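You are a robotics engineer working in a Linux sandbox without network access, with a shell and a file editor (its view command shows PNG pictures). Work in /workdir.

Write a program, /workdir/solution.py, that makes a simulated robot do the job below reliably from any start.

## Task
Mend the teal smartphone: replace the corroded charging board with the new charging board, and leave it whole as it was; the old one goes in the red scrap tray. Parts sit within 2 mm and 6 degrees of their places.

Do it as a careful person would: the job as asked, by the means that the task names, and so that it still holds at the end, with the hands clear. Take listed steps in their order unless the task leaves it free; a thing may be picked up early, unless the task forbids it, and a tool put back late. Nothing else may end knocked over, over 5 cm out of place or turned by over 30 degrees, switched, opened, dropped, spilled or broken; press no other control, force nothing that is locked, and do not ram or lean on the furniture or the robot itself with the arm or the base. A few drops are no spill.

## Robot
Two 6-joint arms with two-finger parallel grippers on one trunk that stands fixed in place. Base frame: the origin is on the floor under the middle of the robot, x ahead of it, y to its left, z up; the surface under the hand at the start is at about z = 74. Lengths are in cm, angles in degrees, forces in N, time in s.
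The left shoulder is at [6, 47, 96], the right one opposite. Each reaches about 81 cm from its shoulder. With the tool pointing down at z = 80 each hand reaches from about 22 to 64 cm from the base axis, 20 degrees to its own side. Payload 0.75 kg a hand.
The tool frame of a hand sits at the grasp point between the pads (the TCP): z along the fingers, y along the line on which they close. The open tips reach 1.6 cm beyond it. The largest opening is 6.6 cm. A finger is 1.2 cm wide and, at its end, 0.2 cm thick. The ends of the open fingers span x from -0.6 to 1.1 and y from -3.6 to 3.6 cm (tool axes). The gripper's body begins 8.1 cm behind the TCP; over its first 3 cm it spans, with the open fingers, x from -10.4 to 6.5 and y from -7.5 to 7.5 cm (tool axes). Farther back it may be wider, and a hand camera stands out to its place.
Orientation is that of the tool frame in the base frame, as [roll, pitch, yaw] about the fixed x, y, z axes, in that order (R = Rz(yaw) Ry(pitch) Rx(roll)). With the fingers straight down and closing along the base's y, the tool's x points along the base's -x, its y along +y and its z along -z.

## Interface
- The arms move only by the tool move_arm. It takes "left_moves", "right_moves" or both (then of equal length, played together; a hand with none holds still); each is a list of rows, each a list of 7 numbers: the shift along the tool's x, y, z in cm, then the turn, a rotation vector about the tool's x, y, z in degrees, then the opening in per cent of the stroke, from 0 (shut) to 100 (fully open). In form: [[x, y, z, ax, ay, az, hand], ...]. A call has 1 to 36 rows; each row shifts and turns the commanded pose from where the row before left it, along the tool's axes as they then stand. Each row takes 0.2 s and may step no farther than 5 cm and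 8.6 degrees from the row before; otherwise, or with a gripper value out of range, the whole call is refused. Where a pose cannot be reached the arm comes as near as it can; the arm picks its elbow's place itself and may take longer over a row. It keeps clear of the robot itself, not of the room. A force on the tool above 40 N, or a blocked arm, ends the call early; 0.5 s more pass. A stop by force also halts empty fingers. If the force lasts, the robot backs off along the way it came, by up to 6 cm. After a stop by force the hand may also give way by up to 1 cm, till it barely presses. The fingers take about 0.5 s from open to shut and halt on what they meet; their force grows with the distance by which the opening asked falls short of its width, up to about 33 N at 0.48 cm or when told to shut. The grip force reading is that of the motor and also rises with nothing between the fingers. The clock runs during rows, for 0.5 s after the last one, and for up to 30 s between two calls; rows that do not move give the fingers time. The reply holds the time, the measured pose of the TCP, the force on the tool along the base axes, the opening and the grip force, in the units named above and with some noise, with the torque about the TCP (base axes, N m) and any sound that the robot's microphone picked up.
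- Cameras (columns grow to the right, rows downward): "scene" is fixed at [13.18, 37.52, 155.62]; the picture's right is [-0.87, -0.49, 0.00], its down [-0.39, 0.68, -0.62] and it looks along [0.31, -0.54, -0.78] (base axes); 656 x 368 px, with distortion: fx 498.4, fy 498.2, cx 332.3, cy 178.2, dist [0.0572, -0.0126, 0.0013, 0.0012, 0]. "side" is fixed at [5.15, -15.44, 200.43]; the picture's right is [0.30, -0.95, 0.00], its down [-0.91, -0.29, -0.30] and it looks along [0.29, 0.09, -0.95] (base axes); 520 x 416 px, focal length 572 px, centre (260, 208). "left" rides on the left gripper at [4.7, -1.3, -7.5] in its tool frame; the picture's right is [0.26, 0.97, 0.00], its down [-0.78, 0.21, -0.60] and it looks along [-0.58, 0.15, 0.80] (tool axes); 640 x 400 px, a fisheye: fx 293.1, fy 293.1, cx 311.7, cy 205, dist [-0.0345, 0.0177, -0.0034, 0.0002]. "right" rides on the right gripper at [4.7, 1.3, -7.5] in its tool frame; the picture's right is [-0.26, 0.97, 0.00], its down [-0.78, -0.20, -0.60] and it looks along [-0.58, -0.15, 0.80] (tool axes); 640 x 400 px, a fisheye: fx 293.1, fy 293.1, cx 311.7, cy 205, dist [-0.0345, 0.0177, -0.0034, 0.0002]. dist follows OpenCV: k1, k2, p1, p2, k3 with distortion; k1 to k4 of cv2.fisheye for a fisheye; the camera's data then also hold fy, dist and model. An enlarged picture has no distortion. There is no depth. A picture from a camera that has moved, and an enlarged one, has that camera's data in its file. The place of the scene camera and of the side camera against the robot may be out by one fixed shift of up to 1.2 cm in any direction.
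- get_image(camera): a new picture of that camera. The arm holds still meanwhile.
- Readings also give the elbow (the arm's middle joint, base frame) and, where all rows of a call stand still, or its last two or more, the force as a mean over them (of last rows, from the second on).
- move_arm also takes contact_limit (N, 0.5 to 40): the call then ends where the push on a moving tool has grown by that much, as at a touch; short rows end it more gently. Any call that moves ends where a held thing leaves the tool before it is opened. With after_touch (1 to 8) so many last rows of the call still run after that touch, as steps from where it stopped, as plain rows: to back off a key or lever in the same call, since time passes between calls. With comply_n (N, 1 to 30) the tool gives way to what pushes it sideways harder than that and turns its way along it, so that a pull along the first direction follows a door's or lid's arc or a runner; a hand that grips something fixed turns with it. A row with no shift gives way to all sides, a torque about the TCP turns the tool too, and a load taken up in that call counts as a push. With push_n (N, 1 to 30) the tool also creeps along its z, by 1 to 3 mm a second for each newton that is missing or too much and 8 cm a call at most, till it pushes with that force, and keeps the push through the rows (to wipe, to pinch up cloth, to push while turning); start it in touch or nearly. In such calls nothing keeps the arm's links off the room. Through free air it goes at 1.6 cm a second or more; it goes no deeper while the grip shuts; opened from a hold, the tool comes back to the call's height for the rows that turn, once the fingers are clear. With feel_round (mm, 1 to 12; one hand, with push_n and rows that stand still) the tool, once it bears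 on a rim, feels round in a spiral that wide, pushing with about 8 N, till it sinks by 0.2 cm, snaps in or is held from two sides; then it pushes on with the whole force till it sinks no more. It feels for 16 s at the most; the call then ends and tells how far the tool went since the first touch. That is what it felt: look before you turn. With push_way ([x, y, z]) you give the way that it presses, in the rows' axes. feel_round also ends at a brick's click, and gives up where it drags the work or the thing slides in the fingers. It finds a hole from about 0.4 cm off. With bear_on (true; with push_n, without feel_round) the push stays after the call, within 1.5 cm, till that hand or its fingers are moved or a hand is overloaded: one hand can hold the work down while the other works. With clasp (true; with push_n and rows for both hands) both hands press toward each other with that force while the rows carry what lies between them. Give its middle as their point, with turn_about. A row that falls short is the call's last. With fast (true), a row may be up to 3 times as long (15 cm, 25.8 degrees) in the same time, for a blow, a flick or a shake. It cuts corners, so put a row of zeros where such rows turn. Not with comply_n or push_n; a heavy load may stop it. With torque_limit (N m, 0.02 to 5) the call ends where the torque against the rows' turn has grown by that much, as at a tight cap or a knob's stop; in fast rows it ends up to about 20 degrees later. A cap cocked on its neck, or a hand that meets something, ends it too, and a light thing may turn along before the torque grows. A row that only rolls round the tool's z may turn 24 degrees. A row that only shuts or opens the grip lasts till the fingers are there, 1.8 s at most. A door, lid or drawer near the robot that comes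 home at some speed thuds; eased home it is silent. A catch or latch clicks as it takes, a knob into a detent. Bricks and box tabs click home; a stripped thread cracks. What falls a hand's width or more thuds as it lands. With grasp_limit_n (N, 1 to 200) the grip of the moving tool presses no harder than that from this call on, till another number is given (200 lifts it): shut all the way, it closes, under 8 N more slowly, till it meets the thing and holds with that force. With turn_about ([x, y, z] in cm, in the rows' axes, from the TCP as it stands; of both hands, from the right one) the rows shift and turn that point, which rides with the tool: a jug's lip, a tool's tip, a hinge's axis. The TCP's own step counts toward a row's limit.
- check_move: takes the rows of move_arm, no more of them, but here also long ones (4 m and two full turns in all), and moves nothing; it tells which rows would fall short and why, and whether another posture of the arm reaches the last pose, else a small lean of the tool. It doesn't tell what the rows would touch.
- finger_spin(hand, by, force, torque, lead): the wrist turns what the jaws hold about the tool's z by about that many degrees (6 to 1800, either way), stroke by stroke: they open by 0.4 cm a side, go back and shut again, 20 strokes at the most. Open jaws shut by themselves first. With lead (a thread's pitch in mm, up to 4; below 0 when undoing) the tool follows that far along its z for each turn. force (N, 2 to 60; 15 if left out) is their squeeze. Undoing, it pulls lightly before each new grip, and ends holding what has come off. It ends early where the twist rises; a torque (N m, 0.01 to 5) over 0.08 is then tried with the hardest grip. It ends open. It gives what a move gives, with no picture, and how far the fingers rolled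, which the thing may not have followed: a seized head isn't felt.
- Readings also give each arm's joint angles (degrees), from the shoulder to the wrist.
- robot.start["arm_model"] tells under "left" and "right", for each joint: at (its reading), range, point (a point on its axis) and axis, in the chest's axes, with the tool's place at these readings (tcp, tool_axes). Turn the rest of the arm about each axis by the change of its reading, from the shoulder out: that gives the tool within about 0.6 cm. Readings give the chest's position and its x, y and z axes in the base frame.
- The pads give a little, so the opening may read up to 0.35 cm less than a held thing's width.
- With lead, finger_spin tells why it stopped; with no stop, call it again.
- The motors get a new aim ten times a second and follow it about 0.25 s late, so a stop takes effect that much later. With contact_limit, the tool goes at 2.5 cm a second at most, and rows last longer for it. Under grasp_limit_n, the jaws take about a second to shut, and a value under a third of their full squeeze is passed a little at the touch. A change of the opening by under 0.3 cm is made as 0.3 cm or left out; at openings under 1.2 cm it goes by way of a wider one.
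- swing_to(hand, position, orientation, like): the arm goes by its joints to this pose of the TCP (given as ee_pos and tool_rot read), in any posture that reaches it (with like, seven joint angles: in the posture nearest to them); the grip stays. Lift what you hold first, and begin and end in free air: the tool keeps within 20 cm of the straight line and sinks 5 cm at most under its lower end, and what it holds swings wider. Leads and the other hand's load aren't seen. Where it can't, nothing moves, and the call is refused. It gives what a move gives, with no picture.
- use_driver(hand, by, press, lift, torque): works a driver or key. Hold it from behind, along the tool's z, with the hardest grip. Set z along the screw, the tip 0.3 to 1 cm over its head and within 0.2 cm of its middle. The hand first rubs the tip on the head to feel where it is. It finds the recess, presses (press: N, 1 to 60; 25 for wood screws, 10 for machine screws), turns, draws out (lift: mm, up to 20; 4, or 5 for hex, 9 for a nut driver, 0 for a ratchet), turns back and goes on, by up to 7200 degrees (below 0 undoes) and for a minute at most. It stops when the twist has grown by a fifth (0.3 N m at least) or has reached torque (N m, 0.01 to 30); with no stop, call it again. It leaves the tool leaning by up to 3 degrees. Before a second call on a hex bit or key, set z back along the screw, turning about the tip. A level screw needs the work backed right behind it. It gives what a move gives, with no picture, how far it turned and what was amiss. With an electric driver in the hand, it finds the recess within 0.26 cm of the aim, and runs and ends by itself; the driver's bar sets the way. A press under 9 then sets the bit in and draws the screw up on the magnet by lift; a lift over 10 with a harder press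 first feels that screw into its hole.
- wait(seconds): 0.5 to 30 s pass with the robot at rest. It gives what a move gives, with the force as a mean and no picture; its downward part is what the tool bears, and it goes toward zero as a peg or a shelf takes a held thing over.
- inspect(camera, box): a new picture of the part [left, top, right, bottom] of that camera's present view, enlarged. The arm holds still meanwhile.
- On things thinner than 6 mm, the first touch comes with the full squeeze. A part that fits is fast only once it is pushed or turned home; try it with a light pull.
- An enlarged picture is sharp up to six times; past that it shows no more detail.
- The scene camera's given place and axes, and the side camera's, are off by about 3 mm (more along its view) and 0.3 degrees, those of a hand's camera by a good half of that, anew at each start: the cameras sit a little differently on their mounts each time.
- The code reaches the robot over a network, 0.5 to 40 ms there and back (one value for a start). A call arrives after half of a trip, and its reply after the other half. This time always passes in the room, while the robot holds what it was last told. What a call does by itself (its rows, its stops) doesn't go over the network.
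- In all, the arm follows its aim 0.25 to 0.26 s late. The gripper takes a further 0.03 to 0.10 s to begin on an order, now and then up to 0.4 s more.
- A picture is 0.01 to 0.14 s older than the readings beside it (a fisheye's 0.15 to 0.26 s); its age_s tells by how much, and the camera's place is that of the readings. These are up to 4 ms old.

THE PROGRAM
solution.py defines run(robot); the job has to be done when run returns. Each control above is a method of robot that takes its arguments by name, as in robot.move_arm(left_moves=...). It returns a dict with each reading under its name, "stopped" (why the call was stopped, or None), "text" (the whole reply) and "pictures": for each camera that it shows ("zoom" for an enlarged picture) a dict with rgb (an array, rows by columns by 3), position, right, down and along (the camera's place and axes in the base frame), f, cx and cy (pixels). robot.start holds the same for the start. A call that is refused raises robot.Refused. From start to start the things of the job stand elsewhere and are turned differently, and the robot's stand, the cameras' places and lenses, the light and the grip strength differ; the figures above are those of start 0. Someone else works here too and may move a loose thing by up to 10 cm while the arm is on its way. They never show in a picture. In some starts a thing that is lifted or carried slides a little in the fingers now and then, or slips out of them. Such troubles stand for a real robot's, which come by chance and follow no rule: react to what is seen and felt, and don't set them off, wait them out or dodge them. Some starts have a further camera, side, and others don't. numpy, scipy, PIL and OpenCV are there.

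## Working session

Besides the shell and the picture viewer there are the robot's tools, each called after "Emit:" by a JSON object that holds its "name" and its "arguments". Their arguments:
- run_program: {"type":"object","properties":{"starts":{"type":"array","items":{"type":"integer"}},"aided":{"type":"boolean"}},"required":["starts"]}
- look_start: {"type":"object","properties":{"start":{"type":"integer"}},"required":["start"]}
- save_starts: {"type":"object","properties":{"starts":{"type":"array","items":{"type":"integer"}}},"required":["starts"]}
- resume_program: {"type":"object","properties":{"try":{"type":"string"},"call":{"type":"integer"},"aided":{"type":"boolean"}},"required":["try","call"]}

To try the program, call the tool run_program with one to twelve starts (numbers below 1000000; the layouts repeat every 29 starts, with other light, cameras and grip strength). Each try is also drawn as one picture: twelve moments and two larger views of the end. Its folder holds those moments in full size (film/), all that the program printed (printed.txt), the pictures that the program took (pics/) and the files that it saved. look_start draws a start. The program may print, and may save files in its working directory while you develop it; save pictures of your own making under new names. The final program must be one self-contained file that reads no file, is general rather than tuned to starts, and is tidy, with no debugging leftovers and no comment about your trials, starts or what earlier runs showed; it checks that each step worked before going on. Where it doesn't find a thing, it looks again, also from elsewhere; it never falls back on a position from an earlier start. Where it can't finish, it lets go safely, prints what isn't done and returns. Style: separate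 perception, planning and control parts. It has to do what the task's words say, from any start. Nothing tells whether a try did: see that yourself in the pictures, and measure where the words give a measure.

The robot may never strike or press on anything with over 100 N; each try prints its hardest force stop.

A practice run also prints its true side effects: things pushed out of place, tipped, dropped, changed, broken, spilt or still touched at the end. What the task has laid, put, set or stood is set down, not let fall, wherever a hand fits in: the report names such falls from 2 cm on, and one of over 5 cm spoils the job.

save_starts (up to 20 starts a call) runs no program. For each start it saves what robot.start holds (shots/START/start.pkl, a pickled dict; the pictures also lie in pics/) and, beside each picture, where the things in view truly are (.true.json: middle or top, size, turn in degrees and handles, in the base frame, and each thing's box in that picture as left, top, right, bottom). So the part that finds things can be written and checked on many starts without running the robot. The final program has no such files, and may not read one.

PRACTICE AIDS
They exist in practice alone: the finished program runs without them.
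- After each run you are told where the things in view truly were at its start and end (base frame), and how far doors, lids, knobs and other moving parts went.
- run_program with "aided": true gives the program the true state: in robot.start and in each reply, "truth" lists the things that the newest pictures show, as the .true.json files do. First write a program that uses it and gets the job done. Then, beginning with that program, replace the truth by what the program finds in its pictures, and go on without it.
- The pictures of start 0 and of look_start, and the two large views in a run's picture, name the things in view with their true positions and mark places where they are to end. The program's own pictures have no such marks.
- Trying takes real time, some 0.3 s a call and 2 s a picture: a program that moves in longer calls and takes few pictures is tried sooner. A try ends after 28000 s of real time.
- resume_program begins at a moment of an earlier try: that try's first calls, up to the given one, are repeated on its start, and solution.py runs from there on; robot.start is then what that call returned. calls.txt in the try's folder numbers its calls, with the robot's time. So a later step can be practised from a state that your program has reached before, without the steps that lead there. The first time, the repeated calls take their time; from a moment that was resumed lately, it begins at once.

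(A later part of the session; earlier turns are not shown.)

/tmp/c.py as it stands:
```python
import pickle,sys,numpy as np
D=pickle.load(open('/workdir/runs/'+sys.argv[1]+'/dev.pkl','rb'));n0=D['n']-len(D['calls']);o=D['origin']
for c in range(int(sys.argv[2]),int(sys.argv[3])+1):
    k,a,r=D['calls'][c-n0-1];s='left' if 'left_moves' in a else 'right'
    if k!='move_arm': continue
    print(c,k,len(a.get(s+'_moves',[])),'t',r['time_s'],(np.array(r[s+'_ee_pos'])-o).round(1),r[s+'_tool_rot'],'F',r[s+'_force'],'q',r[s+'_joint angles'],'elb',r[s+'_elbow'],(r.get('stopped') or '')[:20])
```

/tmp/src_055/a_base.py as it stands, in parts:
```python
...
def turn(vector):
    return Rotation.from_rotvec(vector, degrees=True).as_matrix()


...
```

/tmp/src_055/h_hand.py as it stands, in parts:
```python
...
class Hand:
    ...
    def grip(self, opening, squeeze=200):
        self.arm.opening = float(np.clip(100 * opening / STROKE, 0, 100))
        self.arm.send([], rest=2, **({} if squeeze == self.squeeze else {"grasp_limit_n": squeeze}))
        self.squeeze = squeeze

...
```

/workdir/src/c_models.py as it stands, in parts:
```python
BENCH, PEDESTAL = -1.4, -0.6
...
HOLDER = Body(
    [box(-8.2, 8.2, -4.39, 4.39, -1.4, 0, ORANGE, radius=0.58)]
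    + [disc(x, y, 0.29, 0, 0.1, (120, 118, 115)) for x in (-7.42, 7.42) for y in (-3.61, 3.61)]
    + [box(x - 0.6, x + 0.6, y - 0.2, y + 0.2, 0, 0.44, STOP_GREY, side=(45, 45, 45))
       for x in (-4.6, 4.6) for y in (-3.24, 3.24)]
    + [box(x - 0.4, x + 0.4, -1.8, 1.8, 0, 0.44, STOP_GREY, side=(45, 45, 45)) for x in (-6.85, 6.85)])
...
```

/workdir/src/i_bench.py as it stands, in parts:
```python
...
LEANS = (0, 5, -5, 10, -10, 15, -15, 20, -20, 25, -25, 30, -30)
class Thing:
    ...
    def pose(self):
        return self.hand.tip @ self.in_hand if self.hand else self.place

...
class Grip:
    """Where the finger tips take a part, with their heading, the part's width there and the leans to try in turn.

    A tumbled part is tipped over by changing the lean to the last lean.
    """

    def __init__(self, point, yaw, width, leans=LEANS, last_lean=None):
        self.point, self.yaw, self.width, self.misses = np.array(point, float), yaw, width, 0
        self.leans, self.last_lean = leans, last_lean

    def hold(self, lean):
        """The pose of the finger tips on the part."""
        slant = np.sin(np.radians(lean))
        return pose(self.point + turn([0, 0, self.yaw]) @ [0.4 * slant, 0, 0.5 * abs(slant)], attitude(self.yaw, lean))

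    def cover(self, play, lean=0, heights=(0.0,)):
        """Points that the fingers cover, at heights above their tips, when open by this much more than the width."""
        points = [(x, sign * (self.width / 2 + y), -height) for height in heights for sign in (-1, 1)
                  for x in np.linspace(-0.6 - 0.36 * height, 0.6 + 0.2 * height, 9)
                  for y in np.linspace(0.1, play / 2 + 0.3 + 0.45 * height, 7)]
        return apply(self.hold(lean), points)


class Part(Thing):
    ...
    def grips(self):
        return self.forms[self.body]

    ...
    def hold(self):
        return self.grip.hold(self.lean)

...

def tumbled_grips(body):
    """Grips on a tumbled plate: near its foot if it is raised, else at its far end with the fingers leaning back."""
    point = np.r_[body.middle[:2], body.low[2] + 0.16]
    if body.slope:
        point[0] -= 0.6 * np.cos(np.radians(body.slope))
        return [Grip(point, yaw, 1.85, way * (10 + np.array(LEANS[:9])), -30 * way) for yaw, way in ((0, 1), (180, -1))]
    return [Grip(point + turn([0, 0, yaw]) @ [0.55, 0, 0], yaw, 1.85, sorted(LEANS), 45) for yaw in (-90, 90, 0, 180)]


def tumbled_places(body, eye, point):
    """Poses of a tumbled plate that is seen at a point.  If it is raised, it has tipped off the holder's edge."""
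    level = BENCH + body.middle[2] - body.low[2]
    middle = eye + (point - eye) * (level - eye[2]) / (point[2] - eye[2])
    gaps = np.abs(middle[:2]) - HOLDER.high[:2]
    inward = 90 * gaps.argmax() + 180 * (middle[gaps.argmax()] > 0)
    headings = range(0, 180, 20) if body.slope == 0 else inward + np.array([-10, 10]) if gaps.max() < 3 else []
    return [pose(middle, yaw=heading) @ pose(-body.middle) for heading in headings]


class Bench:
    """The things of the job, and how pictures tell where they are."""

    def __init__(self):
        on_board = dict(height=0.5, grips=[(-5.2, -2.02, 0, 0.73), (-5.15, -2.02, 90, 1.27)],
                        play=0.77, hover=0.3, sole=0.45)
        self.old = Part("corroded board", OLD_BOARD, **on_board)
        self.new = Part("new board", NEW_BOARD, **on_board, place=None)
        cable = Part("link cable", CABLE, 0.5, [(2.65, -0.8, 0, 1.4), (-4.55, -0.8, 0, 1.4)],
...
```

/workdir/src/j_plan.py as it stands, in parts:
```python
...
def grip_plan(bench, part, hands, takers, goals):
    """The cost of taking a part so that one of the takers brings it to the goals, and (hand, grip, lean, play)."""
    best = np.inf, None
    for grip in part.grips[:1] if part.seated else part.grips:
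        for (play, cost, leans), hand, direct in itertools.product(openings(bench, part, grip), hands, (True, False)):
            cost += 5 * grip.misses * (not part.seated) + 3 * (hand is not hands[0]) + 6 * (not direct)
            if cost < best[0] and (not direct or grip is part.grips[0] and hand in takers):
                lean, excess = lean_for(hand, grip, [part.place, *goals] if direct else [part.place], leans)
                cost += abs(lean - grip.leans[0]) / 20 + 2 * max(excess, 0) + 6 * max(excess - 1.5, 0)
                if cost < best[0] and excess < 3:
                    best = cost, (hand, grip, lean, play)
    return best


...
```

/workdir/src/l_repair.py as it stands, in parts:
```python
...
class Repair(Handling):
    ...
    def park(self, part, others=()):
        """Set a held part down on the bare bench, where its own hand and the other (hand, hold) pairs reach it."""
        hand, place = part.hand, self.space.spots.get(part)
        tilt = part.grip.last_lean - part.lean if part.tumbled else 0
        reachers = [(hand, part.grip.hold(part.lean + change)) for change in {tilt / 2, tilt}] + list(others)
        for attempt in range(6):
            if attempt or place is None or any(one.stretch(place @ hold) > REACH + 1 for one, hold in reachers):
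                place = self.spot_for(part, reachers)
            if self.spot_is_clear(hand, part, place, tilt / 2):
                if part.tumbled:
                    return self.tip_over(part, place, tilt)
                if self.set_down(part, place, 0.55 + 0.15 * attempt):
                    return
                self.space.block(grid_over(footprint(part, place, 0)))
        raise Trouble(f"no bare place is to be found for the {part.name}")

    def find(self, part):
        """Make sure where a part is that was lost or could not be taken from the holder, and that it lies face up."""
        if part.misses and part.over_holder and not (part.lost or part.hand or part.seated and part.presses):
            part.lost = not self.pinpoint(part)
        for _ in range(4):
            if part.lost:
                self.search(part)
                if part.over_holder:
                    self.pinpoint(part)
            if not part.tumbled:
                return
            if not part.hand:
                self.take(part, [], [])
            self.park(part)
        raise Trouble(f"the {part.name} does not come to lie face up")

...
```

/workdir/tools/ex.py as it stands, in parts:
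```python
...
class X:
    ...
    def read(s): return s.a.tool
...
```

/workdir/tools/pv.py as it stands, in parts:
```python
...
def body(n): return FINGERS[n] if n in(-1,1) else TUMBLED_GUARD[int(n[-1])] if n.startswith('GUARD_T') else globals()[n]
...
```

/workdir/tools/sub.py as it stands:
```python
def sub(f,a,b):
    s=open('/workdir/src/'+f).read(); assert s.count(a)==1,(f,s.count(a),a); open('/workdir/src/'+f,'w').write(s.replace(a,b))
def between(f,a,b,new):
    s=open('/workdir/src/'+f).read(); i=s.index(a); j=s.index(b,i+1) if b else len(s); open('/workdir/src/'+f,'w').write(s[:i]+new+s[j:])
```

Emit:
{"name": "run_program", "arguments": {"starts": [2079,2080,2081,2082,2083,2084], "aided": true}}

```text
start 2079: the program ran to its end; ended at 265 s after 202 calls; force stops 0; side effects: none; picture: runs/065_start2079/film.png
truly, at the start (base frame, cm): new charging board middle [48.0, -2.0, 75.3], turned -90.0 degrees; smartphone frame middle [53.8, -14.5, 76.0], turned -90.0 degrees; teal back cover middle [53.8, -14.5, 76.3], turned -90.0 degrees; scrap top [57.2, -2.6, 74.4], turned 174.0 degrees; red scrap tray middle [57.2, -2.6, 75.1], turned 174.0 degrees; display module middle [50.5, -41.2, 75.3], turned -90.0 degrees; earpiece capsule middle [50.5, -47.3, 75.3], turned -90.0 degrees; round loudspeaker middle [61.0, -41.2, 75.4], turned -90.0 degrees
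truly, at the end (base frame, cm): new charging board middle [48.0, -2.0, 75.3], turned -90.0 degrees; white battery middle [52.9, -14.5, 76.0], turned -90.0 degrees; square loudspeaker middle [48.8, -13.0, 76.2], turned -90.0 degrees; charging coil middle [41.5, -6.6, 74.3], turned -90.0 degrees; smartphone frame middle [53.8, -14.5, 76.0], turned -90.0 degrees; amber link cable middle [52.8, -15.3, 75.9], turned -90.0 degrees; connector guard middle [44.0, -14.6, 74.2], turned 177.0 degrees; teal back cover middle [36.4, -14.9, 74.5], turned -91.0 degrees; corroded charging board middle [48.8, -14.5, 75.9], turned -90.0 degrees; scrap top [57.2, -2.6, 74.4], turned 174.0 degrees; red scrap tray middle [57.2, -2.6, 75.1], turned 174.0 degrees; display module middle [50.5, -41.2, 75.3], turned -90.0 degrees; round loudspeaker middle [61.0, -41.2, 75.4], turned -90.0 degrees; earpiece capsule middle [50.5, -47.3, 75.3], turned -90.0 degrees; smartphone leaflet middle [82.2, -19.0, 87.3], turned -95.0 degrees; grey chassis middle [63.0, -49.0, 75.7], turned -90.0 degrees
Trying again: the fingers did not close well on the connector guard.
Trying again: the fingers do not come down beside the connector guard.
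Trying again: the fingers did not close well on the connector guard.

start 2080: the program ran to its end; ended at 871 s after 523 calls; force stops 4, the hardest at 40 N; side effects: none; picture: runs/065_start2080/film.png
truly, at the start (base frame, cm): new charging board middle [43.0, 8.0, 75.3], turned -90.0 degrees; smartphone frame middle [48.8, -4.5, 76.0], turned -90.0 degrees; teal back cover middle [48.8, -4.5, 76.3], turned -90.0 degrees; scrap top [53.5, 9.5, 74.4], turned -90.0 degrees; display module middle [45.5, -31.2, 75.3], turned -90.0 degrees; red scrap tray middle [53.5, 9.5, 75.1], turned -90.0 degrees; earpiece capsule middle [45.5, -37.3, 75.3], turned -90.0 degrees; round loudspeaker middle [56.0, -31.2, 75.4], turned -90.0 degrees; white torch lamp middle [45.5, -42.0, 75.4], turned -90.0 degrees
truly, at the end (base frame, cm): new charging board middle [43.1, 8.3, 75.3], turned -90.0 degrees; white battery middle [47.9, -4.6, 76.0], turned -90.0 degrees; square loudspeaker middle [43.8, -3.0, 76.2], turned -90.0 degrees; charging coil middle [36.8, -15.9, 74.3], turned -90.0 degrees; smartphone frame middle [48.8, -4.5, 76.0], turned -90.0 degrees; amber link cable middle [47.8, -5.3, 75.9], turned -90.0 degrees; connector guard middle [37.3, -5.0, 74.2], turned 30.0 degrees; teal back cover middle [28.1, 2.5, 74.5], turned -95.0 degrees; corroded charging board middle [43.8, -4.5, 75.9], turned -90.0 degrees; scrap top [53.5, 9.5, 74.4], turned -90.0 degrees; red scrap tray middle [53.5, 9.5, 75.1], turned -90.0 degrees; display module middle [45.5, -31.2, 75.3], turned -90.0 degrees; round loudspeaker middle [56.0, -31.2, 75.4], turned -90.0 degrees; earpiece capsule middle [45.5, -37.3, 75.3], turned -90.0 degrees; smartphone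 leaflet middle [77.3, -7.0, 87.3], turned -97.0 degrees; white torch lamp middle [45.5, -42.0, 75.4], turned -90.0 degrees
Trying again: the fingers did not close well on the connector guard.
Trying again: the fingers do not come down beside the connector guard.
Trying again: the right arm stopped in row 5 (right hand): the force on the tool passed its limit at 40 N (the readings are from after the stop); the commanded pose is now the measured one.
Trying again: the right arm stopped in row 5 (right hand): the force on the tool passed its limit at 40 N (the readings are from after the stop); the commanded pose is now the measured one.
Trying again: the right arm stopped in row 12 (right hand): the force on the tool passed its limit at 40 N (the readings are from after the stop); the commanded pose is now the measured one.

start 2081: the program ran to its end; ended at 372 s after 242 calls; force stops 0; side effects: sp guard is still touched; picture: runs/065_start2081/film.png
truly, at the start (base frame, cm): new charging board middle [43.0, 3.0, 75.3], turned -90.0 degrees; smartphone frame middle [48.8, -9.5, 76.0], turned -90.0 degrees; teal back cover middle [48.8, -9.5, 76.3], turned -90.0 degrees; scrap top [52.6, 2.9, 74.4], turned -56.0 degrees; display module middle [45.5, -36.2, 75.3], turned -90.0 degrees; red scrap tray middle [52.6, 2.9, 75.1], turned -56.0 degrees; earpiece capsule middle [45.5, -42.3, 75.3], turned -90.0 degrees; round loudspeaker middle [56.0, -36.2, 75.4], turned -90.0 degrees; white torch lamp middle [45.5, -47.0, 75.4], turned -90.0 degrees; grey chassis middle [58.0, -44.0, 75.7], turned -90.0 degrees; rubber keypad middle [45.5, -53.0, 75.4], turned -90.0 degrees
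truly, at the end (base frame, cm): new charging board middle [43.0, 3.0, 75.3], turned -90.0 degrees; white battery middle [47.9, -9.6, 76.0], turned -90.0 degrees; square loudspeaker middle [43.8, -8.0, 76.2], turned -90.0 degrees; charging coil middle [36.6, -1.5, 74.3], turned -90.0 degrees; smartphone frame middle [48.8, -9.5, 76.0], turned -90.0 degrees; amber link cable middle [47.8, -10.3, 75.9], turned -90.0 degrees; connector guard middle [31.2, -15.2, 79.2], turned 5.0 degrees; teal back cover middle [31.8, -9.7, 74.5], turned -88.0 degrees; corroded charging board middle [43.8, -9.5, 75.9], turned -90.0 degrees; scrap top [52.6, 2.9, 74.4], turned -56.0 degrees; display module middle [45.5, -36.2, 75.3], turned -90.0 degrees; red scrap tray middle [52.6, 2.9, 75.1], turned -56.0 degrees; earpiece capsule middle [45.5, -42.3, 75.3], turned -90.0 degrees; round loudspeaker middle [56.0, -36.2, 75.4], turned -90.0 degrees; white torch lamp middle [45.5, -47.0, 75.4], turned -90.0 degrees; grey chassis middle [58.0, -44.0, 75.7], turned -90.0 degrees
Trying again: the connector guard is not where it was.
Trying again: the connector guard is not where it was.
Trying again: the fingers do not come down beside the connector guard.

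start 2082: the program ran to its end; ended at 716 s after 503 calls; force stops 1, the hardest at 44 N; side effects: none; picture: runs/065_start2082/film.png
truly, at the start (base frame, cm): new charging board middle [38.0, 8.0, 75.3], turned -90.0 degrees; smartphone frame middle [43.8, -4.5, 76.0], turned -90.0 degrees; teal back cover middle [43.8, -4.5, 76.3], turned -90.0 degrees; scrap top [47.9, 8.3, 74.4], turned 152.0 degrees; red scrap tray middle [47.9, 8.3, 75.1], turned 152.0 degrees; display module middle [40.5, -31.2, 75.3], turned -90.0 degrees; earpiece capsule middle [40.5, -37.3, 75.3], turned -90.0 degrees
truly, at the end (base frame, cm): 
Trying again: the connector guard is not where it was.
Trying again: the fingers do not come down beside the connector guard.
Trying again: the right arm stopped in row 3 (right hand): the force on the tool passed its limit at 44 N (the readings are from after the stop); the commanded pose is now the measured one.
Trying again: the fingers did not close well on the connector guard.

start 2083: the program ran to its end; ended at 1019 s after 615 calls; force stops 0; side effects: none; picture: runs/065_start2083/film.png
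truly, at the start (base frame, cm): new charging board middle [38.0, 13.0, 75.3], turned -90.0 degrees; smartphone frame middle [43.8, 0.5, 76.0], turned -90.0 degrees; teal back cover middle [43.8, 0.5, 76.3], turned -90.0 degrees; scrap top [48.5, 14.5, 74.4], turned -90.0 degrees; red scrap tray middle [48.5, 14.5, 75.1], turned -90.0 degrees; display module middle [40.5, -26.2, 75.3], turned -90.0 degrees; earpiece capsule middle [40.5, -32.3, 75.3], turned -90.0 degrees; round loudspeaker middle [51.0, -26.2, 75.4], turned -90.0 degrees
truly, at the end (base frame, cm): new charging board middle [38.0, 13.0, 75.3], turned -90.0 degrees; white battery middle [42.8, 0.4, 76.2], turned -93.0 degrees; square loudspeaker middle [38.8, 2.1, 76.2], turned -90.0 degrees; charging coil middle [22.6, -11.5, 74.3], turned 180.0 degrees; smartphone frame middle [43.8, 0.5, 76.0], turned -90.0 degrees; amber link cable middle [42.8, -0.3, 75.9], turned -90.0 degrees; connector guard middle [32.7, 3.3, 74.7], turned -8.0 degrees; teal back cover middle [28.9, 0.6, 74.5], turned 179.0 degrees; corroded charging board middle [38.8, 0.5, 75.9], turned -90.0 degrees; scrap top [48.5, 14.5, 74.4], turned -90.0 degrees; red scrap tray middle [48.5, 14.5, 75.1], turned -90.0 degrees; white torch lamp middle [40.5, -37.0, 75.4], turned -90.0 degrees; rubber keypad middle [40.5, -43.0, 75.4], turned -90.0 degrees; earpiece capsule middle [40.5, -32.3, 75.3], turned -90.0 degrees; display module middle [40.5, -26.2, 75.3], turned -90.0 degrees; grey chassis middle [53.0, -34.0, 75.7], turned -90.0 degrees

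start 2084: the program ran to its end; ended at 984 s after 620 calls; force stops 1, the hardest at 40 N; side effects: none; picture: runs/065_start2084/film.png
truly, at the start (base frame, cm): new charging board middle [43.0, 8.0, 75.3], turned -90.0 degrees; smartphone frame middle [48.8, -4.5, 76.0], turned -90.0 degrees; teal back cover middle [48.8, -4.5, 76.3], turned -90.0 degrees; scrap top [53.5, 9.5, 74.4], turned -90.0 degrees; red scrap tray middle [53.5, 9.5, 75.1], turned -90.0 degrees; display module middle [45.5, -31.2, 75.3], turned -90.0 degrees
truly, at the end (base frame, cm): new charging board middle [43.0, 8.0, 75.3], turned -90.0 degrees; white battery middle [47.9, -4.6, 76.0], turned -90.0 degrees; charging coil middle [36.7, -15.5, 74.3], turned -89.0 degrees; smartphone frame middle [48.8, -4.5, 75.9], turned -90.0 degrees; amber link cable middle [47.8, -5.3, 75.9], turned -90.0 degrees; connector guard middle [37.8, -21.0, 74.2], turned 92.0 degrees; teal back cover middle [30.8, -7.9, 74.5], turned -81.0 degrees; scrap top [53.5, 9.5, 74.4], turned -90.0 degrees; display module middle [45.5, -31.2, 75.3], turned -90.0 degrees; earpiece capsule middle [45.5, -37.3, 75.3], turned -90.0 degrees; round loudspeaker middle [56.0, -31.2, 75.4], turned -90.0 degrees; grey chassis middle [58.0, -39.0, 75.7], turned -90.0 degrees; red scrap tray middle [53.5, 9.5, 75.1], turned -90.0 degrees; front housing middle [58.0, -48.0, 75.6], turned -90.0 degrees; smartphone leaflet middle [76.8, -12.4, 87.3], turned -90.0 degrees
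Trying again: the fingers did not close well on the connector guard.
Trying again: the fingers do not come down beside the connector guard.
Trying again: the right arm stopped in row 7 (right hand): the force on the tool passed its limit at 40 N (the readings are from after the stop); the commanded pose is now the measured one.
Trying again: the fingers do not come down beside the connector guard.
Trying again: the fingers did not close well on the connector guard.
```

```bash
cd /workdir; for d in runs/065_*; do echo $d; grep -E "CYCLE|TROUBLE|FAILED|Error" $d/out.txt | cut -c1-170; done
```

```text
runs/065_start2079
CYCLE skip
147 TROUBLE the fingers did not close well on the connector guard
161 TROUBLE the fingers do not come down beside the connector guard
177 TROUBLE the fingers did not close well on the connector guard
201 TROUBLE the fingers did not close well on the connector guard
CYCLE GAVE UP from [-9.8 -0.1 -1.2] (267.0, 180) fresh to [-9.8 -0.1 -1.2] (267.0, 180) err [-0.2  0.7  0.8] calls 125 77
runs/065_start2080
CYCLE skip
CYCLE skip
CYCLE skip
CYCLE skip
274 TROUBLE the fingers did not close well on the connector guard
290 TROUBLE the fingers do not come down beside the connector guard
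CYCLE done from [-10.   12.5  -1.2] (100.0, 180) fresh to [-12.  -18.3  -1.2] (-89.0, 0) err [-0.1  0.   0.1] calls 241 144
491 TROUBLE the right arm stopped in row 5 (right hand): the force on the tool passed its limit at 40 N (the readings are from after the stop); the commanded pose is now 
501 TROUBLE the right arm stopped in row 5 (right hand): the force on the tool passed its limit at 40 N (the readings are from after the stop); the commanded pose is now 
512 TROUBLE the right arm stopped in row 12 (right hand): the force on the tool passed its limit at 40 N (the readings are from after the stop); the commanded pose is now
522 TROUBLE the right arm stopped in row 14 (right hand): the force on the tool passed its limit at 40 N (the readings are from after the stop); the commanded pose is now
CYCLE GAVE UP from [-11.   -1.4  -0.6] (120.0, 90) fresh to [-11.5  -0.5  -1.2] (120.0, 0) err [ 1.8 -1.3  0. ] calls 407 116
runs/065_start2081
130 TROUBLE the connector guard is not where it was
141 TROUBLE the connector guard is not where it was
168 TROUBLE the fingers do not come down beside the connector guard
241 TROUBLE the right arm stopped short of a pose out of its reach
CYCLE GAVE UP from [-4.3  8.8 -0.8] (168.0, 180) fresh to [-17.6  -5.7   3.8] (95.0, 103) err [ 0.1 -1.6 -0.8] calls 120 122
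runs/065_start2082
CYCLE done from [-13.    0.1  -1.2] (6.0, 180) fresh to [-12.2 -21.9  -1.2] (269.0, 0) err [-0.3  0.1 -0. ] calls 104 96
CYCLE skip
CYCLE skip
296 TROUBLE the connector guard is not where it was
CYCLE skip
CYCLE done from [-7.5 -3.3  0.2] (-14.0, 0) fresh to [-16.9 -20.4  -1.2] (-1.0, 0) err [-0.2  0.1 -0.1] calls 381 44
467 TROUBLE the fingers do not come down beside the connector guard
480 TROUBLE the right arm stopped in row 3 (right hand): the force on the tool passed its limit at 44 N (the readings are from after the stop); the commanded pose is now 
498 TROUBLE the fingers did not close well on the connector guard
502 TROUBLE the connector guard is not where it was
CYCLE GAVE UP from [-4.7 -6.3 -1.2] (-31.0, 180) fresh to [-4.7 -6.3 -1.2] (-31.0, 180) err [-1.   0.3 -0. ] calls 450 53
runs/065_start2083
CYCLE done from [-7.   0.6  0.6] (-1.0, 10) fresh to [-10.9 -13.9  -1.2] (92.0, 0) err [ 0.2 -0.4  0.1] calls 121 48
CYCLE done from [-10.1  -5.9  -1.2] (-10.0, 180) fresh to [-18.9  11.1  -1.2] (90.0, 0) err [-0.2  0.1  0.1] calls 191 48
CYCLE skip
CYCLE done from [-4.   4.9 -0.6] (-89.0, 90) fresh to [-9.7 19.3 -1.2] (267.0, 0) err [ 0.1 -0.   0. ] calls 315 137
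CYCLE skip
CYCLE done from [-20.   14.7  -1.2] (212.0, 180) fresh to [-11.5  19.5  -1.2] (87.0, 0) err [0.  0.1 0.1] calls 531 44
CYCLE done from [-11.1   2.8  -0.7] (82.0, 28) fresh to [-11.1   2.8  -0.7] (82.0, 28) err [-0.  -0.   0.2] calls 597 18
runs/065_start2084
91 TROUBLE the fingers did not close well on the connector guard
CYCLE skip
CYCLE done from [-9.6 -1.8 -1.2] (-78.0, 180) fresh to [-18.3 -13.9  -1.2] (91.0, 0) err [-0.  0. -0.] calls 133 60
CYCLE skip
337 TROUBLE the fingers do not come down beside the connector guard
346 TROUBLE the right arm stopped in row 7 (right hand): the force on the tool passed its limit at 40 N (the readings are from after the stop); the commanded pose is now 
CYCLE done from [-9.8 -2.2 -0.7] (240.0, 157) fresh to [-12.  -16.4  -1.2] (93.0, 0) err [0.2 0.  0. ] calls 240 190
CYCLE skip
468 TROUBLE the fingers do not come down beside the connector guard
486 TROUBLE the fingers did not close well on the connector guard
CYCLE skip
CYCLE done from [-7.9 -4.9 -0.5] (152.0, 58) fresh to [-11.  -16.5  -1.2] (182.0, 0) err [0. 0. 0.] calls 566 54
```

```bash
cd /workdir; cat > tools/lg2.sh <<'EOF'
#!/bin/bash
# lg2.sh RUN from to
awk -v a=$2 -v b=$3 '{if($1+0>0)n=$1+0; if(n>=a&&n<=b)print}' /workdir/runs/$1/out.txt | grep -v "   T [^g]*$" | sed 's/   T .*guard\([^|]*\).*/   T guard\1/; s/connector guard/guard/; s/  */ /g' | grep -v "^ T [^g]" | cut -c1-${4:-130}
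EOF
chmod +x tools/lg2.sh; tools/lg2.sh 065_start2079 125 202; echo; tools/lg2.sh 065_start2082 450 503
```

```text
131 search guard 0.73 [-9.8 -0.1 -1.2] 0 0.75 [-9.73 -0.07 -1.23] 86.68 0.9
131 search guard 0.73 [-9.8 -0.1 -1.2] 53 0.27 [-10.03 0.27 -0.48] -3.47 0.32
 T guard -9.8,-0.1,-1.2 y267 t180 z-1.4
135 resembles guard 0.98
140 resembles guard 0.99
140 pick guard 0.65 [-0.05 0.1 -0.66] | r tip [-9.22 0.07 -0.48] F [ 3. 3. -3.] gap 3.29 off [-1. -0.]
142 touch 0.32 | r tip [-9.2 0.04 -0.97] F [-3. -3. 15.] gap 3.27 off [1.7 0. ]
145 eased 0.06 [-0.23 0.03 0.09] | r tip [-9.25 -0.01 -0.91] F [-5. -4. -4.] gap 3.29 off [-1.1 0.3]
146 grip 0 0 1.4 [-0.24 0.06 0.05] | r tip [-9.24 0.01 -0.87] F [ 6. 7. -3.] gap 0.0 off [-1. 0.2]
147 TROUBLE the fingers did not close well on the guard
151 resembles guard 0.96
156 resembles guard 0.97
156 pick guard 0.65 [-0.04 0.06 -0.79] | r tip [-9.43 -0.17 -0.45] F [-9. -8. 4.] gap 3.19 off [-0.1 0.7]
160 touch 0.87 | r tip [-9.35 -0.13 -0.53] F [-24. -18. 23.] gap 3.12 off [2. 1.1]
161 TROUBLE the fingers do not come down beside the guard
165 resembles guard 0.96
170 resembles guard 0.98
170 pick guard 0.65 [-0. -0.06 -0.72] | r tip [-9.27 -0.1 -0.41] F [-0. 1. 1.] gap 3.19 off [-0. 0.2]
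172 touch 0.34 | r tip [-9.21 -0.04 -0.94] F [-13. -12. 14.] gap 3.17 off [1.6 0.1]
175 eased 0.04 [-0.2 -0.11 0.11] | r tip [-9.29 -0.15 -0.9 ] F [ 5. 5. -4.] gap 3.19 off [-1.1 0.1]
176 grip 0 0 1.4 [-0.22 -0.09 0.08] | r tip [-9.27 -0.13 -0.87] F [-2. -3. -4.] gap 0.0 off [-1.1 0.2]
177 TROUBLE the fingers did not close well on the guard
182 resembles guard 0.96
186 resembles guard 0.98
186 pick guard 0.65 [-0.02 0.08 -0.62] | r tip [-10.38 0.57 -0.09] F [-8. -8. 7.] gap 2.3 off [ 0.6 -0.3]
190 touch 0.44 | r tip [-10.07 0.72 -0.42] F [-4. -5. 16.] gap 2.3 off [1.8 0.1]
193 eased 0.04 [ 0.3 -0.11 0.12] | r tip [-10.06 0.74 -0.38] F [ 0. -0. -2.] gap 2.3 off [-0.7 0.2]
196 touch 0.1 | r tip [-10.33 0.57 -0.33] F [-6. -7. 15.] gap 2.3 off [1.7 0. ]
199 eased 0.02 [0.05 0.03 0.14] | r tip [-10.34 0.59 -0.31] F [ 2. 3. -4.] gap 2.3 off [-0.8 0.2]
200 grip -30 1 0.5 [0.04 0.03 0.13] | r tip [-10.35 0.6 -0.3 ] F [ 5. 7. -6.] gap 0.0 off [-0.8 0.2]
201 TROUBLE the fingers did not close well on the guard
CYCLE GAVE UP from [-9.8 -0.1 -1.2] (267.0, 180) fresh to [-9.8 -0.1 -1.2] (267.0, 180) err [-0.2 0.7 0.8] calls 125 77
END call 202 real 395

456 search guard 0.72 [-4.55 -6.33 -1.2 ] 0 0.94 [-4.63 -6.3 -1.26] 149.31 2.29
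456 search guard 0.72 [-4.55 -6.33 -1.2 ] 53 0.37 [-4.45 -6.37 -0.6 ] 149.38 0.37
 T guard -4.7,-6.3,-1.2 y-31 t180 z-1.4
460 resembles guard 0.89
464 resembles guard 0.92
464 pick guard 0.65 [ 0.05 -0.03 -0.6 ] | r tip [-4.92 -6.91 -0.31] F [-3. -4. 5.] gap 2.69 off [0.5 0.7]
466 touch 0.5 | r tip [-4.92 -6.9 -0.57] F [-12. -13. 12.] gap 2.69 off [1.5 0.8]
467 TROUBLE the fingers do not come down beside the guard
471 resembles guard 0.89
477 resembles guard 0.86
477 pick guard 0.65 [-0.01 0.07 -0.98] | r tip [-4.77 -5.44 -0.4 ] F [-12. -13. 17.] gap 2.74 off [1.6 0.1]
480 !! ['stopped in row 3 (right hand): the force on the tool passed its limit at 44 N (the readings are from after the stop); the
480 TROUBLE the right arm stopped in row 3 (right hand): the force on the tool passed its limit at 44 N (the readings are from aft
484 resembles guard 0.81
490 resembles guard 0.89
490 pick guard 0.65 [ 0.08 0.01 -0.75] | r tip [-4.85 -6.87 -0.14] F [-4. -4. -1.] gap 2.3 off [-0.5 -0.2]
493 touch 0.41 | r tip [-4.87 -6.87 -0.64] F [ 3. 3. 14.] gap 2.28 off [1.7 0.3]
496 eased 0.0 [-0.22 -0.02 0.16] | r tip [-4.86 -6.84 -0.64] F [ 5. 5. -4.] gap 2.3 off [-1.3 0.5]
497 grip 20 1 0.5 [-0.16 0.04 0.04] | r tip [-4.78 -6.83 -0.52] F [ 5. 4. -4.] gap 0.0 off [-1.2 0.6]
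498 TROUBLE the fingers did not close well on the guard
502 resembles guard 0.07
502 close up 0.76 [-10.17 -3.7 -2.22] yaw 146.6 0.6
502 TROUBLE the guard is not where it was
CYCLE GAVE UP from [-4.7 -6.3 -1.2] (-31.0, 180) fresh to [-4.7 -6.3 -1.2] (-31.0, 180) err [-1. 0.3 -0. ] calls 450 53
END call 503 real 1037
```

```bash
cd /workdir; tools/lg2.sh 065_start2080 407 523; python3 /tmp/c.py 065_start2080 485 502 | cut -c1-170; echo; tools/lg2.sh 065_start2081 120 242; python3 /tmp/c.py 065_start2081 236 242 | cut -c1-170
```

```text
454 search guard 0.66 [-10.27 -1.16 -0.6 ] 0 0.4 [-9.65 -1.79 -1.19] 71.71 0.14
 T guard -11,-1.4,-0.6 y120 t90 z-1.4
490 drag guard [0. 9. 0.] | r tip [-9.69 -2. -1.13] F [ -9. -12. 13.] gap 0.0 off [1.4 0.4]
491 !! ['stopped in row 5 (right hand): the force on the tool passed its limit at 40 N (the readings are from after the stop); the
491 TROUBLE the right arm stopped in row 5 (right hand): the force on the tool passed its limit at 40 N (the readings are from aft
500 drag guard [0. 9. 0.] | r tip [-9.71 -2.07 -1.14] F [ -9. -10. 12.] gap 0.0 off [ 2.1 -0.5]
501 !! ['stopped in row 5 (right hand): the force on the tool passed its limit at 40 N (the readings are from after the stop); the
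501 TROUBLE the right arm stopped in row 5 (right hand): the force on the tool passed its limit at 40 N (the readings are from aft
511 drag guard [0. 9. 0.] | r tip [-9.71 -1.92 -1.14] F [ -8. -12. 12.] gap 0.0 off [ 2.1 -0.8]
512 !! ['stopped in row 12 (right hand): the force on the tool passed its limit at 40 N (the readings are from after the stop); th
512 TROUBLE the right arm stopped in row 12 (right hand): the force on the tool passed its limit at 40 N (the readings are from af
521 drag guard [0. 9. 0.] | r tip [-9.58 -2.05 -1.13] F [-7. -9. 8.] gap 0.0 off [1.7 0.1]
522 !! ['stopped in row 14 (right hand): the force on the tool passed its limit at 40 N (the readings are from after the stop); th
522 TROUBLE the right arm stopped in row 14 (right hand): the force on the tool passed its limit at 40 N (the readings are from af
CYCLE GAVE UP from [-11. -1.4 -0.6] (120.0, 90) fresh to [-11.5 -0.5 -1.2] (120.0, 0) err [ 1.8 -1.3 0. ] calls 407 116
 T guard -11.5,-0.5,-1.2 y120 t0 z-1.4
END call 523 real 1228
487 move_arm 2 t 821.3 [-9.4 -2.   2.6] [-179.0, 15.8, -177.5] F [-1.4, -1.7, 4.0] q [55.5, 42.1, 0.0, 82.4, -17.8, 48.0, 64.2] elb [19.89, -26.8, 114.19] 
488 move_arm 3 t 822.4 [-9.4 -2.   1. ] [-179.5, 16.0, -177.6] F [0.7, 3.4, 5.3] q [55.4, 43.8, 0.0, 82.8, -18.4, 45.6, 65.1] elb [20.21, -26.4, 113.51] 
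489 move_arm 3 t 823.6 [-9.6 -2.2  0.3] [-179.0, 15.6, -177.5] F [0.2, 0.4, 8.3] q [55.4, 44.5, 0.0, 83.0, -18.4, 45.3, 65.1] elb [20.29, -26.21, 113.19] 
490 move_arm 3 t 824.7 [-9.6 -2.2  0.3] [-179.0, 15.6, -177.5] F [-9.4, -11.5, 12.8] q [55.4, 44.5, 0.0, 83.0, -18.4, 45.3, 65.1] elb [20.29, -26.21, 113.19] 
491 move_arm 20 t 826.2 [-9.3 -1.1  0.3] [-177.8, 15.4, -177.5] F [7.9, 14.5, 1.3] q [56.1, 46.8, 0.0, 78.2, -18.2, 49.0, 65.1] elb [20.49, -25.5, 112.2] stopped in row 5
492 move_arm 10 t 828.8 [-9.2 -1.1  4.7] [-178.2, 15.6, -177.6] F [7.4, 11.0, -7.6] q [56.0, 41.9, 0.0, 78.3, -17.0, 53.2, 63.3] elb [19.7, -26.7, 114.4] 
493 move_arm 3 t 830.2 [-9.5 -2.1  2.8] [-179.2, 15.4, -177.7] F [3.1, 5.8, 4.2] q [55.3, 41.8, 0.0, 82.5, -17.2, 48.3, 63.8] elb [19.9, -26.9, 114.4] 
496 move_arm 2 t 832.7 [-9.5 -2.3  2.6] [-178.9, 15.5, -177.8] F [-1.0, -1.3, 3.5] q [55.3, 41.8, 0.0, 82.9, -17.6, 48.1, 64.2] elb [19.9, -26.9, 114.4] 
497 move_arm 3 t 833.8 [-9.5 -2.1  1.3] [179.9, 16.1, -177.7] F [-2.0, -2.8, 4.5] q [55.3, 43.0, 0.0, 83.8, -18.2, 44.7, 65.0] elb [20.11, -26.59, 113.91] 
498 move_arm 3 t 835.0 [-9.5 -2.1  1.2] [179.9, 16.1, -177.7] F [-4.3, -7.1, 5.6] q [55.3, 43.2, 0.0, 83.7, -18.2, 44.7, 65.0] elb [20.2, -26.6, 113.8] 
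499 move_arm 3 t 836.1 [-9.6 -2.3  0.3] [-179.5, 15.6, -177.5] F [-4.2, -4.0, 6.0] q [55.3, 44.1, 0.0, 83.8, -18.2, 44.4, 65.0] elb [20.31, -26.3, 113.38] 
500 move_arm 3 t 837.2 [-9.6 -2.3  0.3] [-179.5, 15.6, -177.5] F [-9.0, -10.2, 12.3] q [55.3, 44.1, 0.0, 83.8, -18.2, 44.4, 65.0] elb [20.31, -26.3, 113.38] 
501 move_arm 20 t 838.8 [-9.3 -1.5  0.3] [-178.1, 15.3, -177.5] F [7.4, 11.6, 1.2] q [55.7, 46.1, 0.0, 79.6, -18.1, 48.0, 64.8] elb [20.52, -25.73, 112.5] stopped in row 
502 move_arm 10 t 841.3 [-9.3 -1.5  4.6] [-178.7, 15.6, -177.7] F [6.9, 11.9, -8.0] q [55.7, 41.1, 0.0, 80.0, -16.9, 51.7, 63.2] elb [19.71, -27.0, 114.7] 

126 search guard 0.85 [-4.14 8.9 -1.2 ] None 0.2 [-2.64 8.95 -1.07] -60.13 3.97
126 search guard 0.85 [-4.14 8.9 -1.2 ] 0 0.84 [-4.11 8.84 -1.18] 167.06 0.58
126 search guard 0.85 [-4.14 8.9 -1.2 ] 53 0.33 [-4.3 8.69 -0.61] -12.29 0.52
 T guard -4.3,8.8,-0.8 y168 t180 z-1.0
130 resembles guard 0.22
130 close up 0.13 [-4.24 13.61 -2.21] yaw 75.8 0.37
130 TROUBLE the guard is not where it was
137 search guard 0.64 [-4.13 8.9 -1.2 ] 0 0.7 [-4.08 8.87 -1.17] 166.73 0.17
137 search guard 0.64 [-4.13 8.9 -1.2 ] 53 0.31 [-4.28 8.68 -0.62] -12.52 0.77
141 resembles guard 0.2
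141 close up 0.0 [-4.28 13.51 -2.2 ] yaw 76.1 0.19
141 TROUBLE the guard is not where it was
148 search guard 0.55 [-4.14 8.9 -1.2 ] 0 0.59 [-4.11 8.89 -1.17] 166.83 0.23
153 search guard 0.55 [-4.07 8.82 -1.2 ] 0 0.64 [-4.06 8.79 -1.17] 167.87 0.77
153 search guard 0.55 [-4.07 8.82 -1.2 ] 53 0.38 [-4.34 8.84 -0.63] -12.19 0.94
157 resembles guard 0.3
163 fit#671 GUARD_T0 r0.3 0.61/114 [-0.15 -0.1 0.01] [-0.2 -2.4 1. ] 0.0s
163 resembles guard 0.19
163 pick guard 0.65 [-0.07 0.08 -0.94] | r tip [-4.57 8.41 -0.01] F [ 5. 1. 10.] gap 3.31 off [0.9 0.5]
167 touch 1.18 | r tip [-4.22 8.83 0.08] F [-3. -4. 23.] gap 3.27 off [2.8 0.6]
168 TROUBLE the fingers do not come down beside the guard
172 resembles guard 0.91
177 resembles guard 0.96
177 pick guard 0.65 [ 0.09 0.13 -0.77] | r tip [-3.36 8.7 -0.55] F [1. 2. 1.] gap 3.27 off [-0.7 0.7]
181 touch -0.19 | r tip [-3.21 8.35 -1.67] F [-4. -5. 14.] gap 3.23 off [1. 0.8]
184 fit#680 GUARD_T0 r0.3 0.52/69 [ 0. 0.01 -0. ] [ 0. 0. -0.4] 0.0s
184 eased 0.07 [-0.08 -0.24 0.29] | r tip [-3.23 8.33 -1.6 ] F [ 0. 1. -4.] gap 3.27 off [-1.7 0.5]
185 grip 20 3 1.4 [-0.18 -0.21 0.21] | r tip [-3.13 8.34 -1.52] F [15. 19. -0.] gap 1.9 off [-1.6 0.5]
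186 lift 0.45 [-0.01 -0.12 0.23]
187 lift 1.0 [-0.03 -0.17 0.78]
191 spot check guard 1507 0 77
197 tip over [-0.28 -0.6 -1.12] | r tip [-18.03 -7.96 -1.69] F [ -8. -10. 15.] gap 1.86 off [1.3 0.4]
202 rolled [ 0.16 0.7 -1.12] | r tip [-17.59 -6.67 -1.69] F [ -9. -22. 21.] gap 1.94 off [ 1.4 -0.1]
210 search guard 0.59 [-16.88 -5.22 -1.2 ] 0 0.83 [-16.94 -5.29 -1.22] 89.04 0.26
210 search guard 0.59 [-16.88 -5.22 -1.2 ] 53 0.28 [-17.21 -5.3 -0.6 ] -0.97 0.27
210 search guard 0.59 [-16.88 -5.22 -1.2 ] 53 0.75 [-17.14 -5.21 -0.49] 1.12 1.09
 T guard -17,-5.4,-1.2 y91 t180 z-1.4
214 resembles guard 1.0
219 resembles guard 0.95
219 pick guard 0.65 [-0.05 -0.03 -0.6 ] | r tip [-16.14 -4.8 -0.17] F [ 5. 3. -0.] gap 3.19 off [-0.3 0.5]
221 touch 0.22 | r tip [-16.29 -4.84 -0.71] F [-9. -8. 10.] gap 3.19 off [1.1 0.4]
224 eased 0.02 [ 0.09 -0.12 0.14] | r tip [-16.28 -4.84 -0.69] F [11. 8. -6.] gap 3.19 off [-1.3 0.5]
225 grip -30 0 1.4 [ 0.08 -0.12 0.14] | r tip [-16.28 -4.84 -0.69] F [12. 8. 0.] gap 1.6 off [-1.2 0.3]
226 lift 0.45 [-0.09 -0.02 0.48]
227 lift 1.0 [-0.08 0.02 1. ]
231 spot check guard 975 0 0
238 tip over [ 0.04 -0.6 -0.68] | r tip [-17.45 -7.1 -0.79] F [-3. -6. 14.] gap 1.6 off [1.4 0.4]
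241 TROUBLE the right arm stopped short of a pose out of its reach
CYCLE GAVE UP from [-4.3 8.8 -0.8] (168.0, 180) fresh to [-17.6 -5.7 3.8] (95.0, 103) err [ 0.1 -1.6 -0.8] calls 120 122
 T guard -17.6,-5.7,3.8 y95 t103 z2.8
END call 242 real 560
236 move_arm 3 t 364.6 [-18.5  -6.7   1.4] [176.5, 41.4, 173.5] F [-1.0, 0.3, 5.5] q [70.4, 30.1, 0.0, 124.7, -78.4, 39.9, 145.0] elb [12.8, -28.0, 119.0] 
237 move_arm 3 t 365.8 [-18.6  -7.    0.9] [177.3, 41.4, 174.0] F [0.2, 1.2, 6.7] q [70.4, 31.0, 0.0, 124.8, -78.8, 40.0, 145.5] elb [12.89, -27.6, 118.6] 
238 move_arm 3 t 366.9 [-18.5  -7.    0.9] [177.9, 41.8, 174.8] F [-2.8, -5.5, 13.9] q [70.5, 31.3, 0.0, 124.8, -79.3, 40.3, 145.5] elb [12.9, -27.5, 118.6] 
239 move_arm 2 t 367.9 [-18.5  -7.    0.9] [177.9, 41.8, 174.9] F [2.4, 5.3, -8.1] q [70.5, 31.2, 0.0, 124.8, -79.4, 40.3, 145.5] elb [12.9, -27.5, 118.6] 
240 move_arm 2 t 368.8 [-18.5  -7.    0.9] [177.9, 41.8, 174.9] F [2.1, 5.8, -8.3] q [70.5, 31.2, 0.0, 124.8, -79.3, 40.3, 145.5] elb [12.9, -27.61, 118.61] 
241 move_arm 5 t 369.6 [-18.7  -7.1   0.9] [177.9, 42.2, 174.8] F [4.6, 3.7, 7.6] q [70.9, 31.3, 0.0, 125.1, -79.6, 40.8, 146.3] elb [12.8, -27.49, 118.49] 
242 move_arm 11 t 372.4 [-18.6  -7.2   4.9] [178.9, 42.5, 175.5] F [3.0, 6.2, -11.8] q [70.9, 24.0, 0.0, 125.6, -72.0, 43.0, 135.7] elb [11.8, -30.29, 121.01] 
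```

```bash
cd /workdir; cat > /tmp/e.py <<'EOF'
exec(open('/workdir/tools/sub.py').read())
between('i_bench.py','def tumbled_grips(body):','class Bench:','''def tumbled_grips(body):
    """Grips on a tumbled plate.  A raised one is taken near its foot.

    A flat one is taken at its far end to turn it over, or by its middle to bring it into the open first.
    """
    point = np.r_[body.middle[:2], body.low[2] + 0.16]
    if body.slope:
        point[0] -= 0.6 * np.cos(np.radians(body.slope))
        return [Grip(point, yaw, 1.85, way * (10 + np.array(LEANS[:9])), -30 * way) for yaw, way in ((0, 1), (180, -1))]
    return [grip for yaw in (-90, 90, 0, 180) for grip in
            (Grip(point, yaw, 1.85), Grip(point + turn([0, 0, yaw]) @ [0.55, 0, 0], yaw, 1.85, (-30, -25), 45))]


def tumbled_places(body, eye, point):
    """Poses of a tumbled plate that is seen at a point.  One that leans has slid off the holder's edge."""
    level = BENCH + body.middle[2] - body.low[2]
    middle = eye + (point - eye) * (level - eye[2]) / (point[2] - eye[2])
    gaps = np.abs(middle[:2]) - HOLDER.high[:2]
    headings = 90 * gaps.argmax() + 180 * (middle[gaps.argmax()] > 0) + np.arange(-90, 90, 20)
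    if 0 < body.slope < 90:
        headings = headings[3:7] if gaps.max() < 3 else []
    return [pose(middle, yaw=heading) @ pose(-body.middle) for heading in headings]


''')
sub('j_plan.py','''            if cost < best[0] and (not direct or grip is part.grips[0] and hand in takers):''','''            suits = grip.last_lean if part.tumbled else grip is part.grips[0] and hand in takers
            if cost < best[0] and (suits or not direct):''')
sub('l_repair.py','''        hand, place = part.hand, self.space.spots.get(part)
        tilt = part.grip.last_lean - part.lean if part.tumbled else 0
        reachers = [(hand, part.grip.hold(part.lean + change)) for change in {tilt / 2, tilt}] + list(others)
''','''        hand, grip, place = part.hand, part.grip, self.space.spots.get(part)
        tilt = grip.last_lean - part.lean if grip.last_lean else 0
        reachers = [(hand, grip.hold(part.lean + tilt / 2)), *others]
        if tilt:
            reachers.append((hand, pose(turn([0, 0, grip.yaw]) @ [-2.5, 0, 0]) @ grip.hold(grip.last_lean)))
''')
sub('l_repair.py','''                if part.tumbled:
                    return self.tip_over''','''                if tilt:
                    return self.tip_over''')
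sub('l_repair.py','''        for _ in range(4):
            if part.lost:''','''        for _ in range(6):
            if part.lost:''')
sub('i_bench.py','''    A tumbled part is tipped over by changing the lean to the last lean.''','''    A grip with a last lean serves to tip a tumbled part over, by going on to that lean.''')
EOF
python3 /tmp/e.py; tools/mk.sh;export OMP_NUM_THREADS=1 OPENBLAS_NUM_THREADS=1; python3 tools/tumb.py 065_* 052_start2043 054_start2058 041_start2007 055_start2070 053_*  | tr ')' '\n' | grep guard | tr '\n' ' ' | cut -c1-3000
```

```text
Counter({('052_start2043', 'connector guard', 52, 'get_image' : 45, ('054_start2058', 'connector guard', 90, 'get_image' : 42, ('041_start2007', 'connector guard', 180, 'get_image' : 33, ('055_start2070', 'connector guard', 180, 'get_image' : 27, ('053_start2047', 'connector guard', 90, 'get_image' : 21, ('053_start2048', 'connector guard', 90, 'get_image' : 20, ('053_start2052', 'connector guard', 54, 'get_image' : 20, ('065_start2082', 'connector guard', 180, 'inspect' : 19, ('052_start2043', 'connector guard', 52, 'inspect' : 18, ('065_start2084', 'connector guard', 180, 'inspect' : 18, ('065_start2080', 'connector guard', 180, 'inspect' : 14, ('065_start2081', 'connector guard', 180, 'inspect' : 14, ('065_start2079', 'connector guard', 180, 'inspect' : 13, ('065_start2083', 'connector guard', 90, 'inspect' : 13, ('053_start2053', 'connector guard', 180, 'get_image' : 12, ('065_start2083', 'connector guard', 180, 'inspect' : 12, ('065_start2080', 'connector guard', 90, 'inspect' : 10, ('065_start2083', 'connector guard', 90, 'get_image' : 8, ('065_start2080', 'connector guard', 90, 'get_image' : 7, ('065_start2084', 'connector guard', 157, 'get_image' : 7, ('065_start2084', 'connector guard', 157, 'inspect'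 : 7, ('065_start2084', 'connector guard', 58, 'inspect' : 5, ('065_start2081', 'connector guard', 180, 'get_image' : 5, ('053_start2048', 'connector guard', 90, 'inspect' : 4, ('065_start2082', 'connector guard', 180, 'get_image' : 4, ('065_start2084', 'connector guard', 180, 'get_image' : 4, ('041_start2007', 'connector guard', 180, 'inspect' : 3, ('055_start2070', 'connector guard', 180, 'inspect' : 3, ('065_start2080', 'connector guard', 180, 'get_image' : 3, ('065_start2083', 'connector guard', 180, 'get_image' : 3, ('053_start2047', 'connector guard', 90, 'inspect' : 2, ('053_start2053', 'connector guard', 180, 'inspect' : 2, ('065_start2084', 'connector guard', 58, 'get_image' : 2, ('065_start2079', 'connector guard', 180, 'get_image' : 1, ('065_start2081', 'connector guard', 150, 'inspect' 
```

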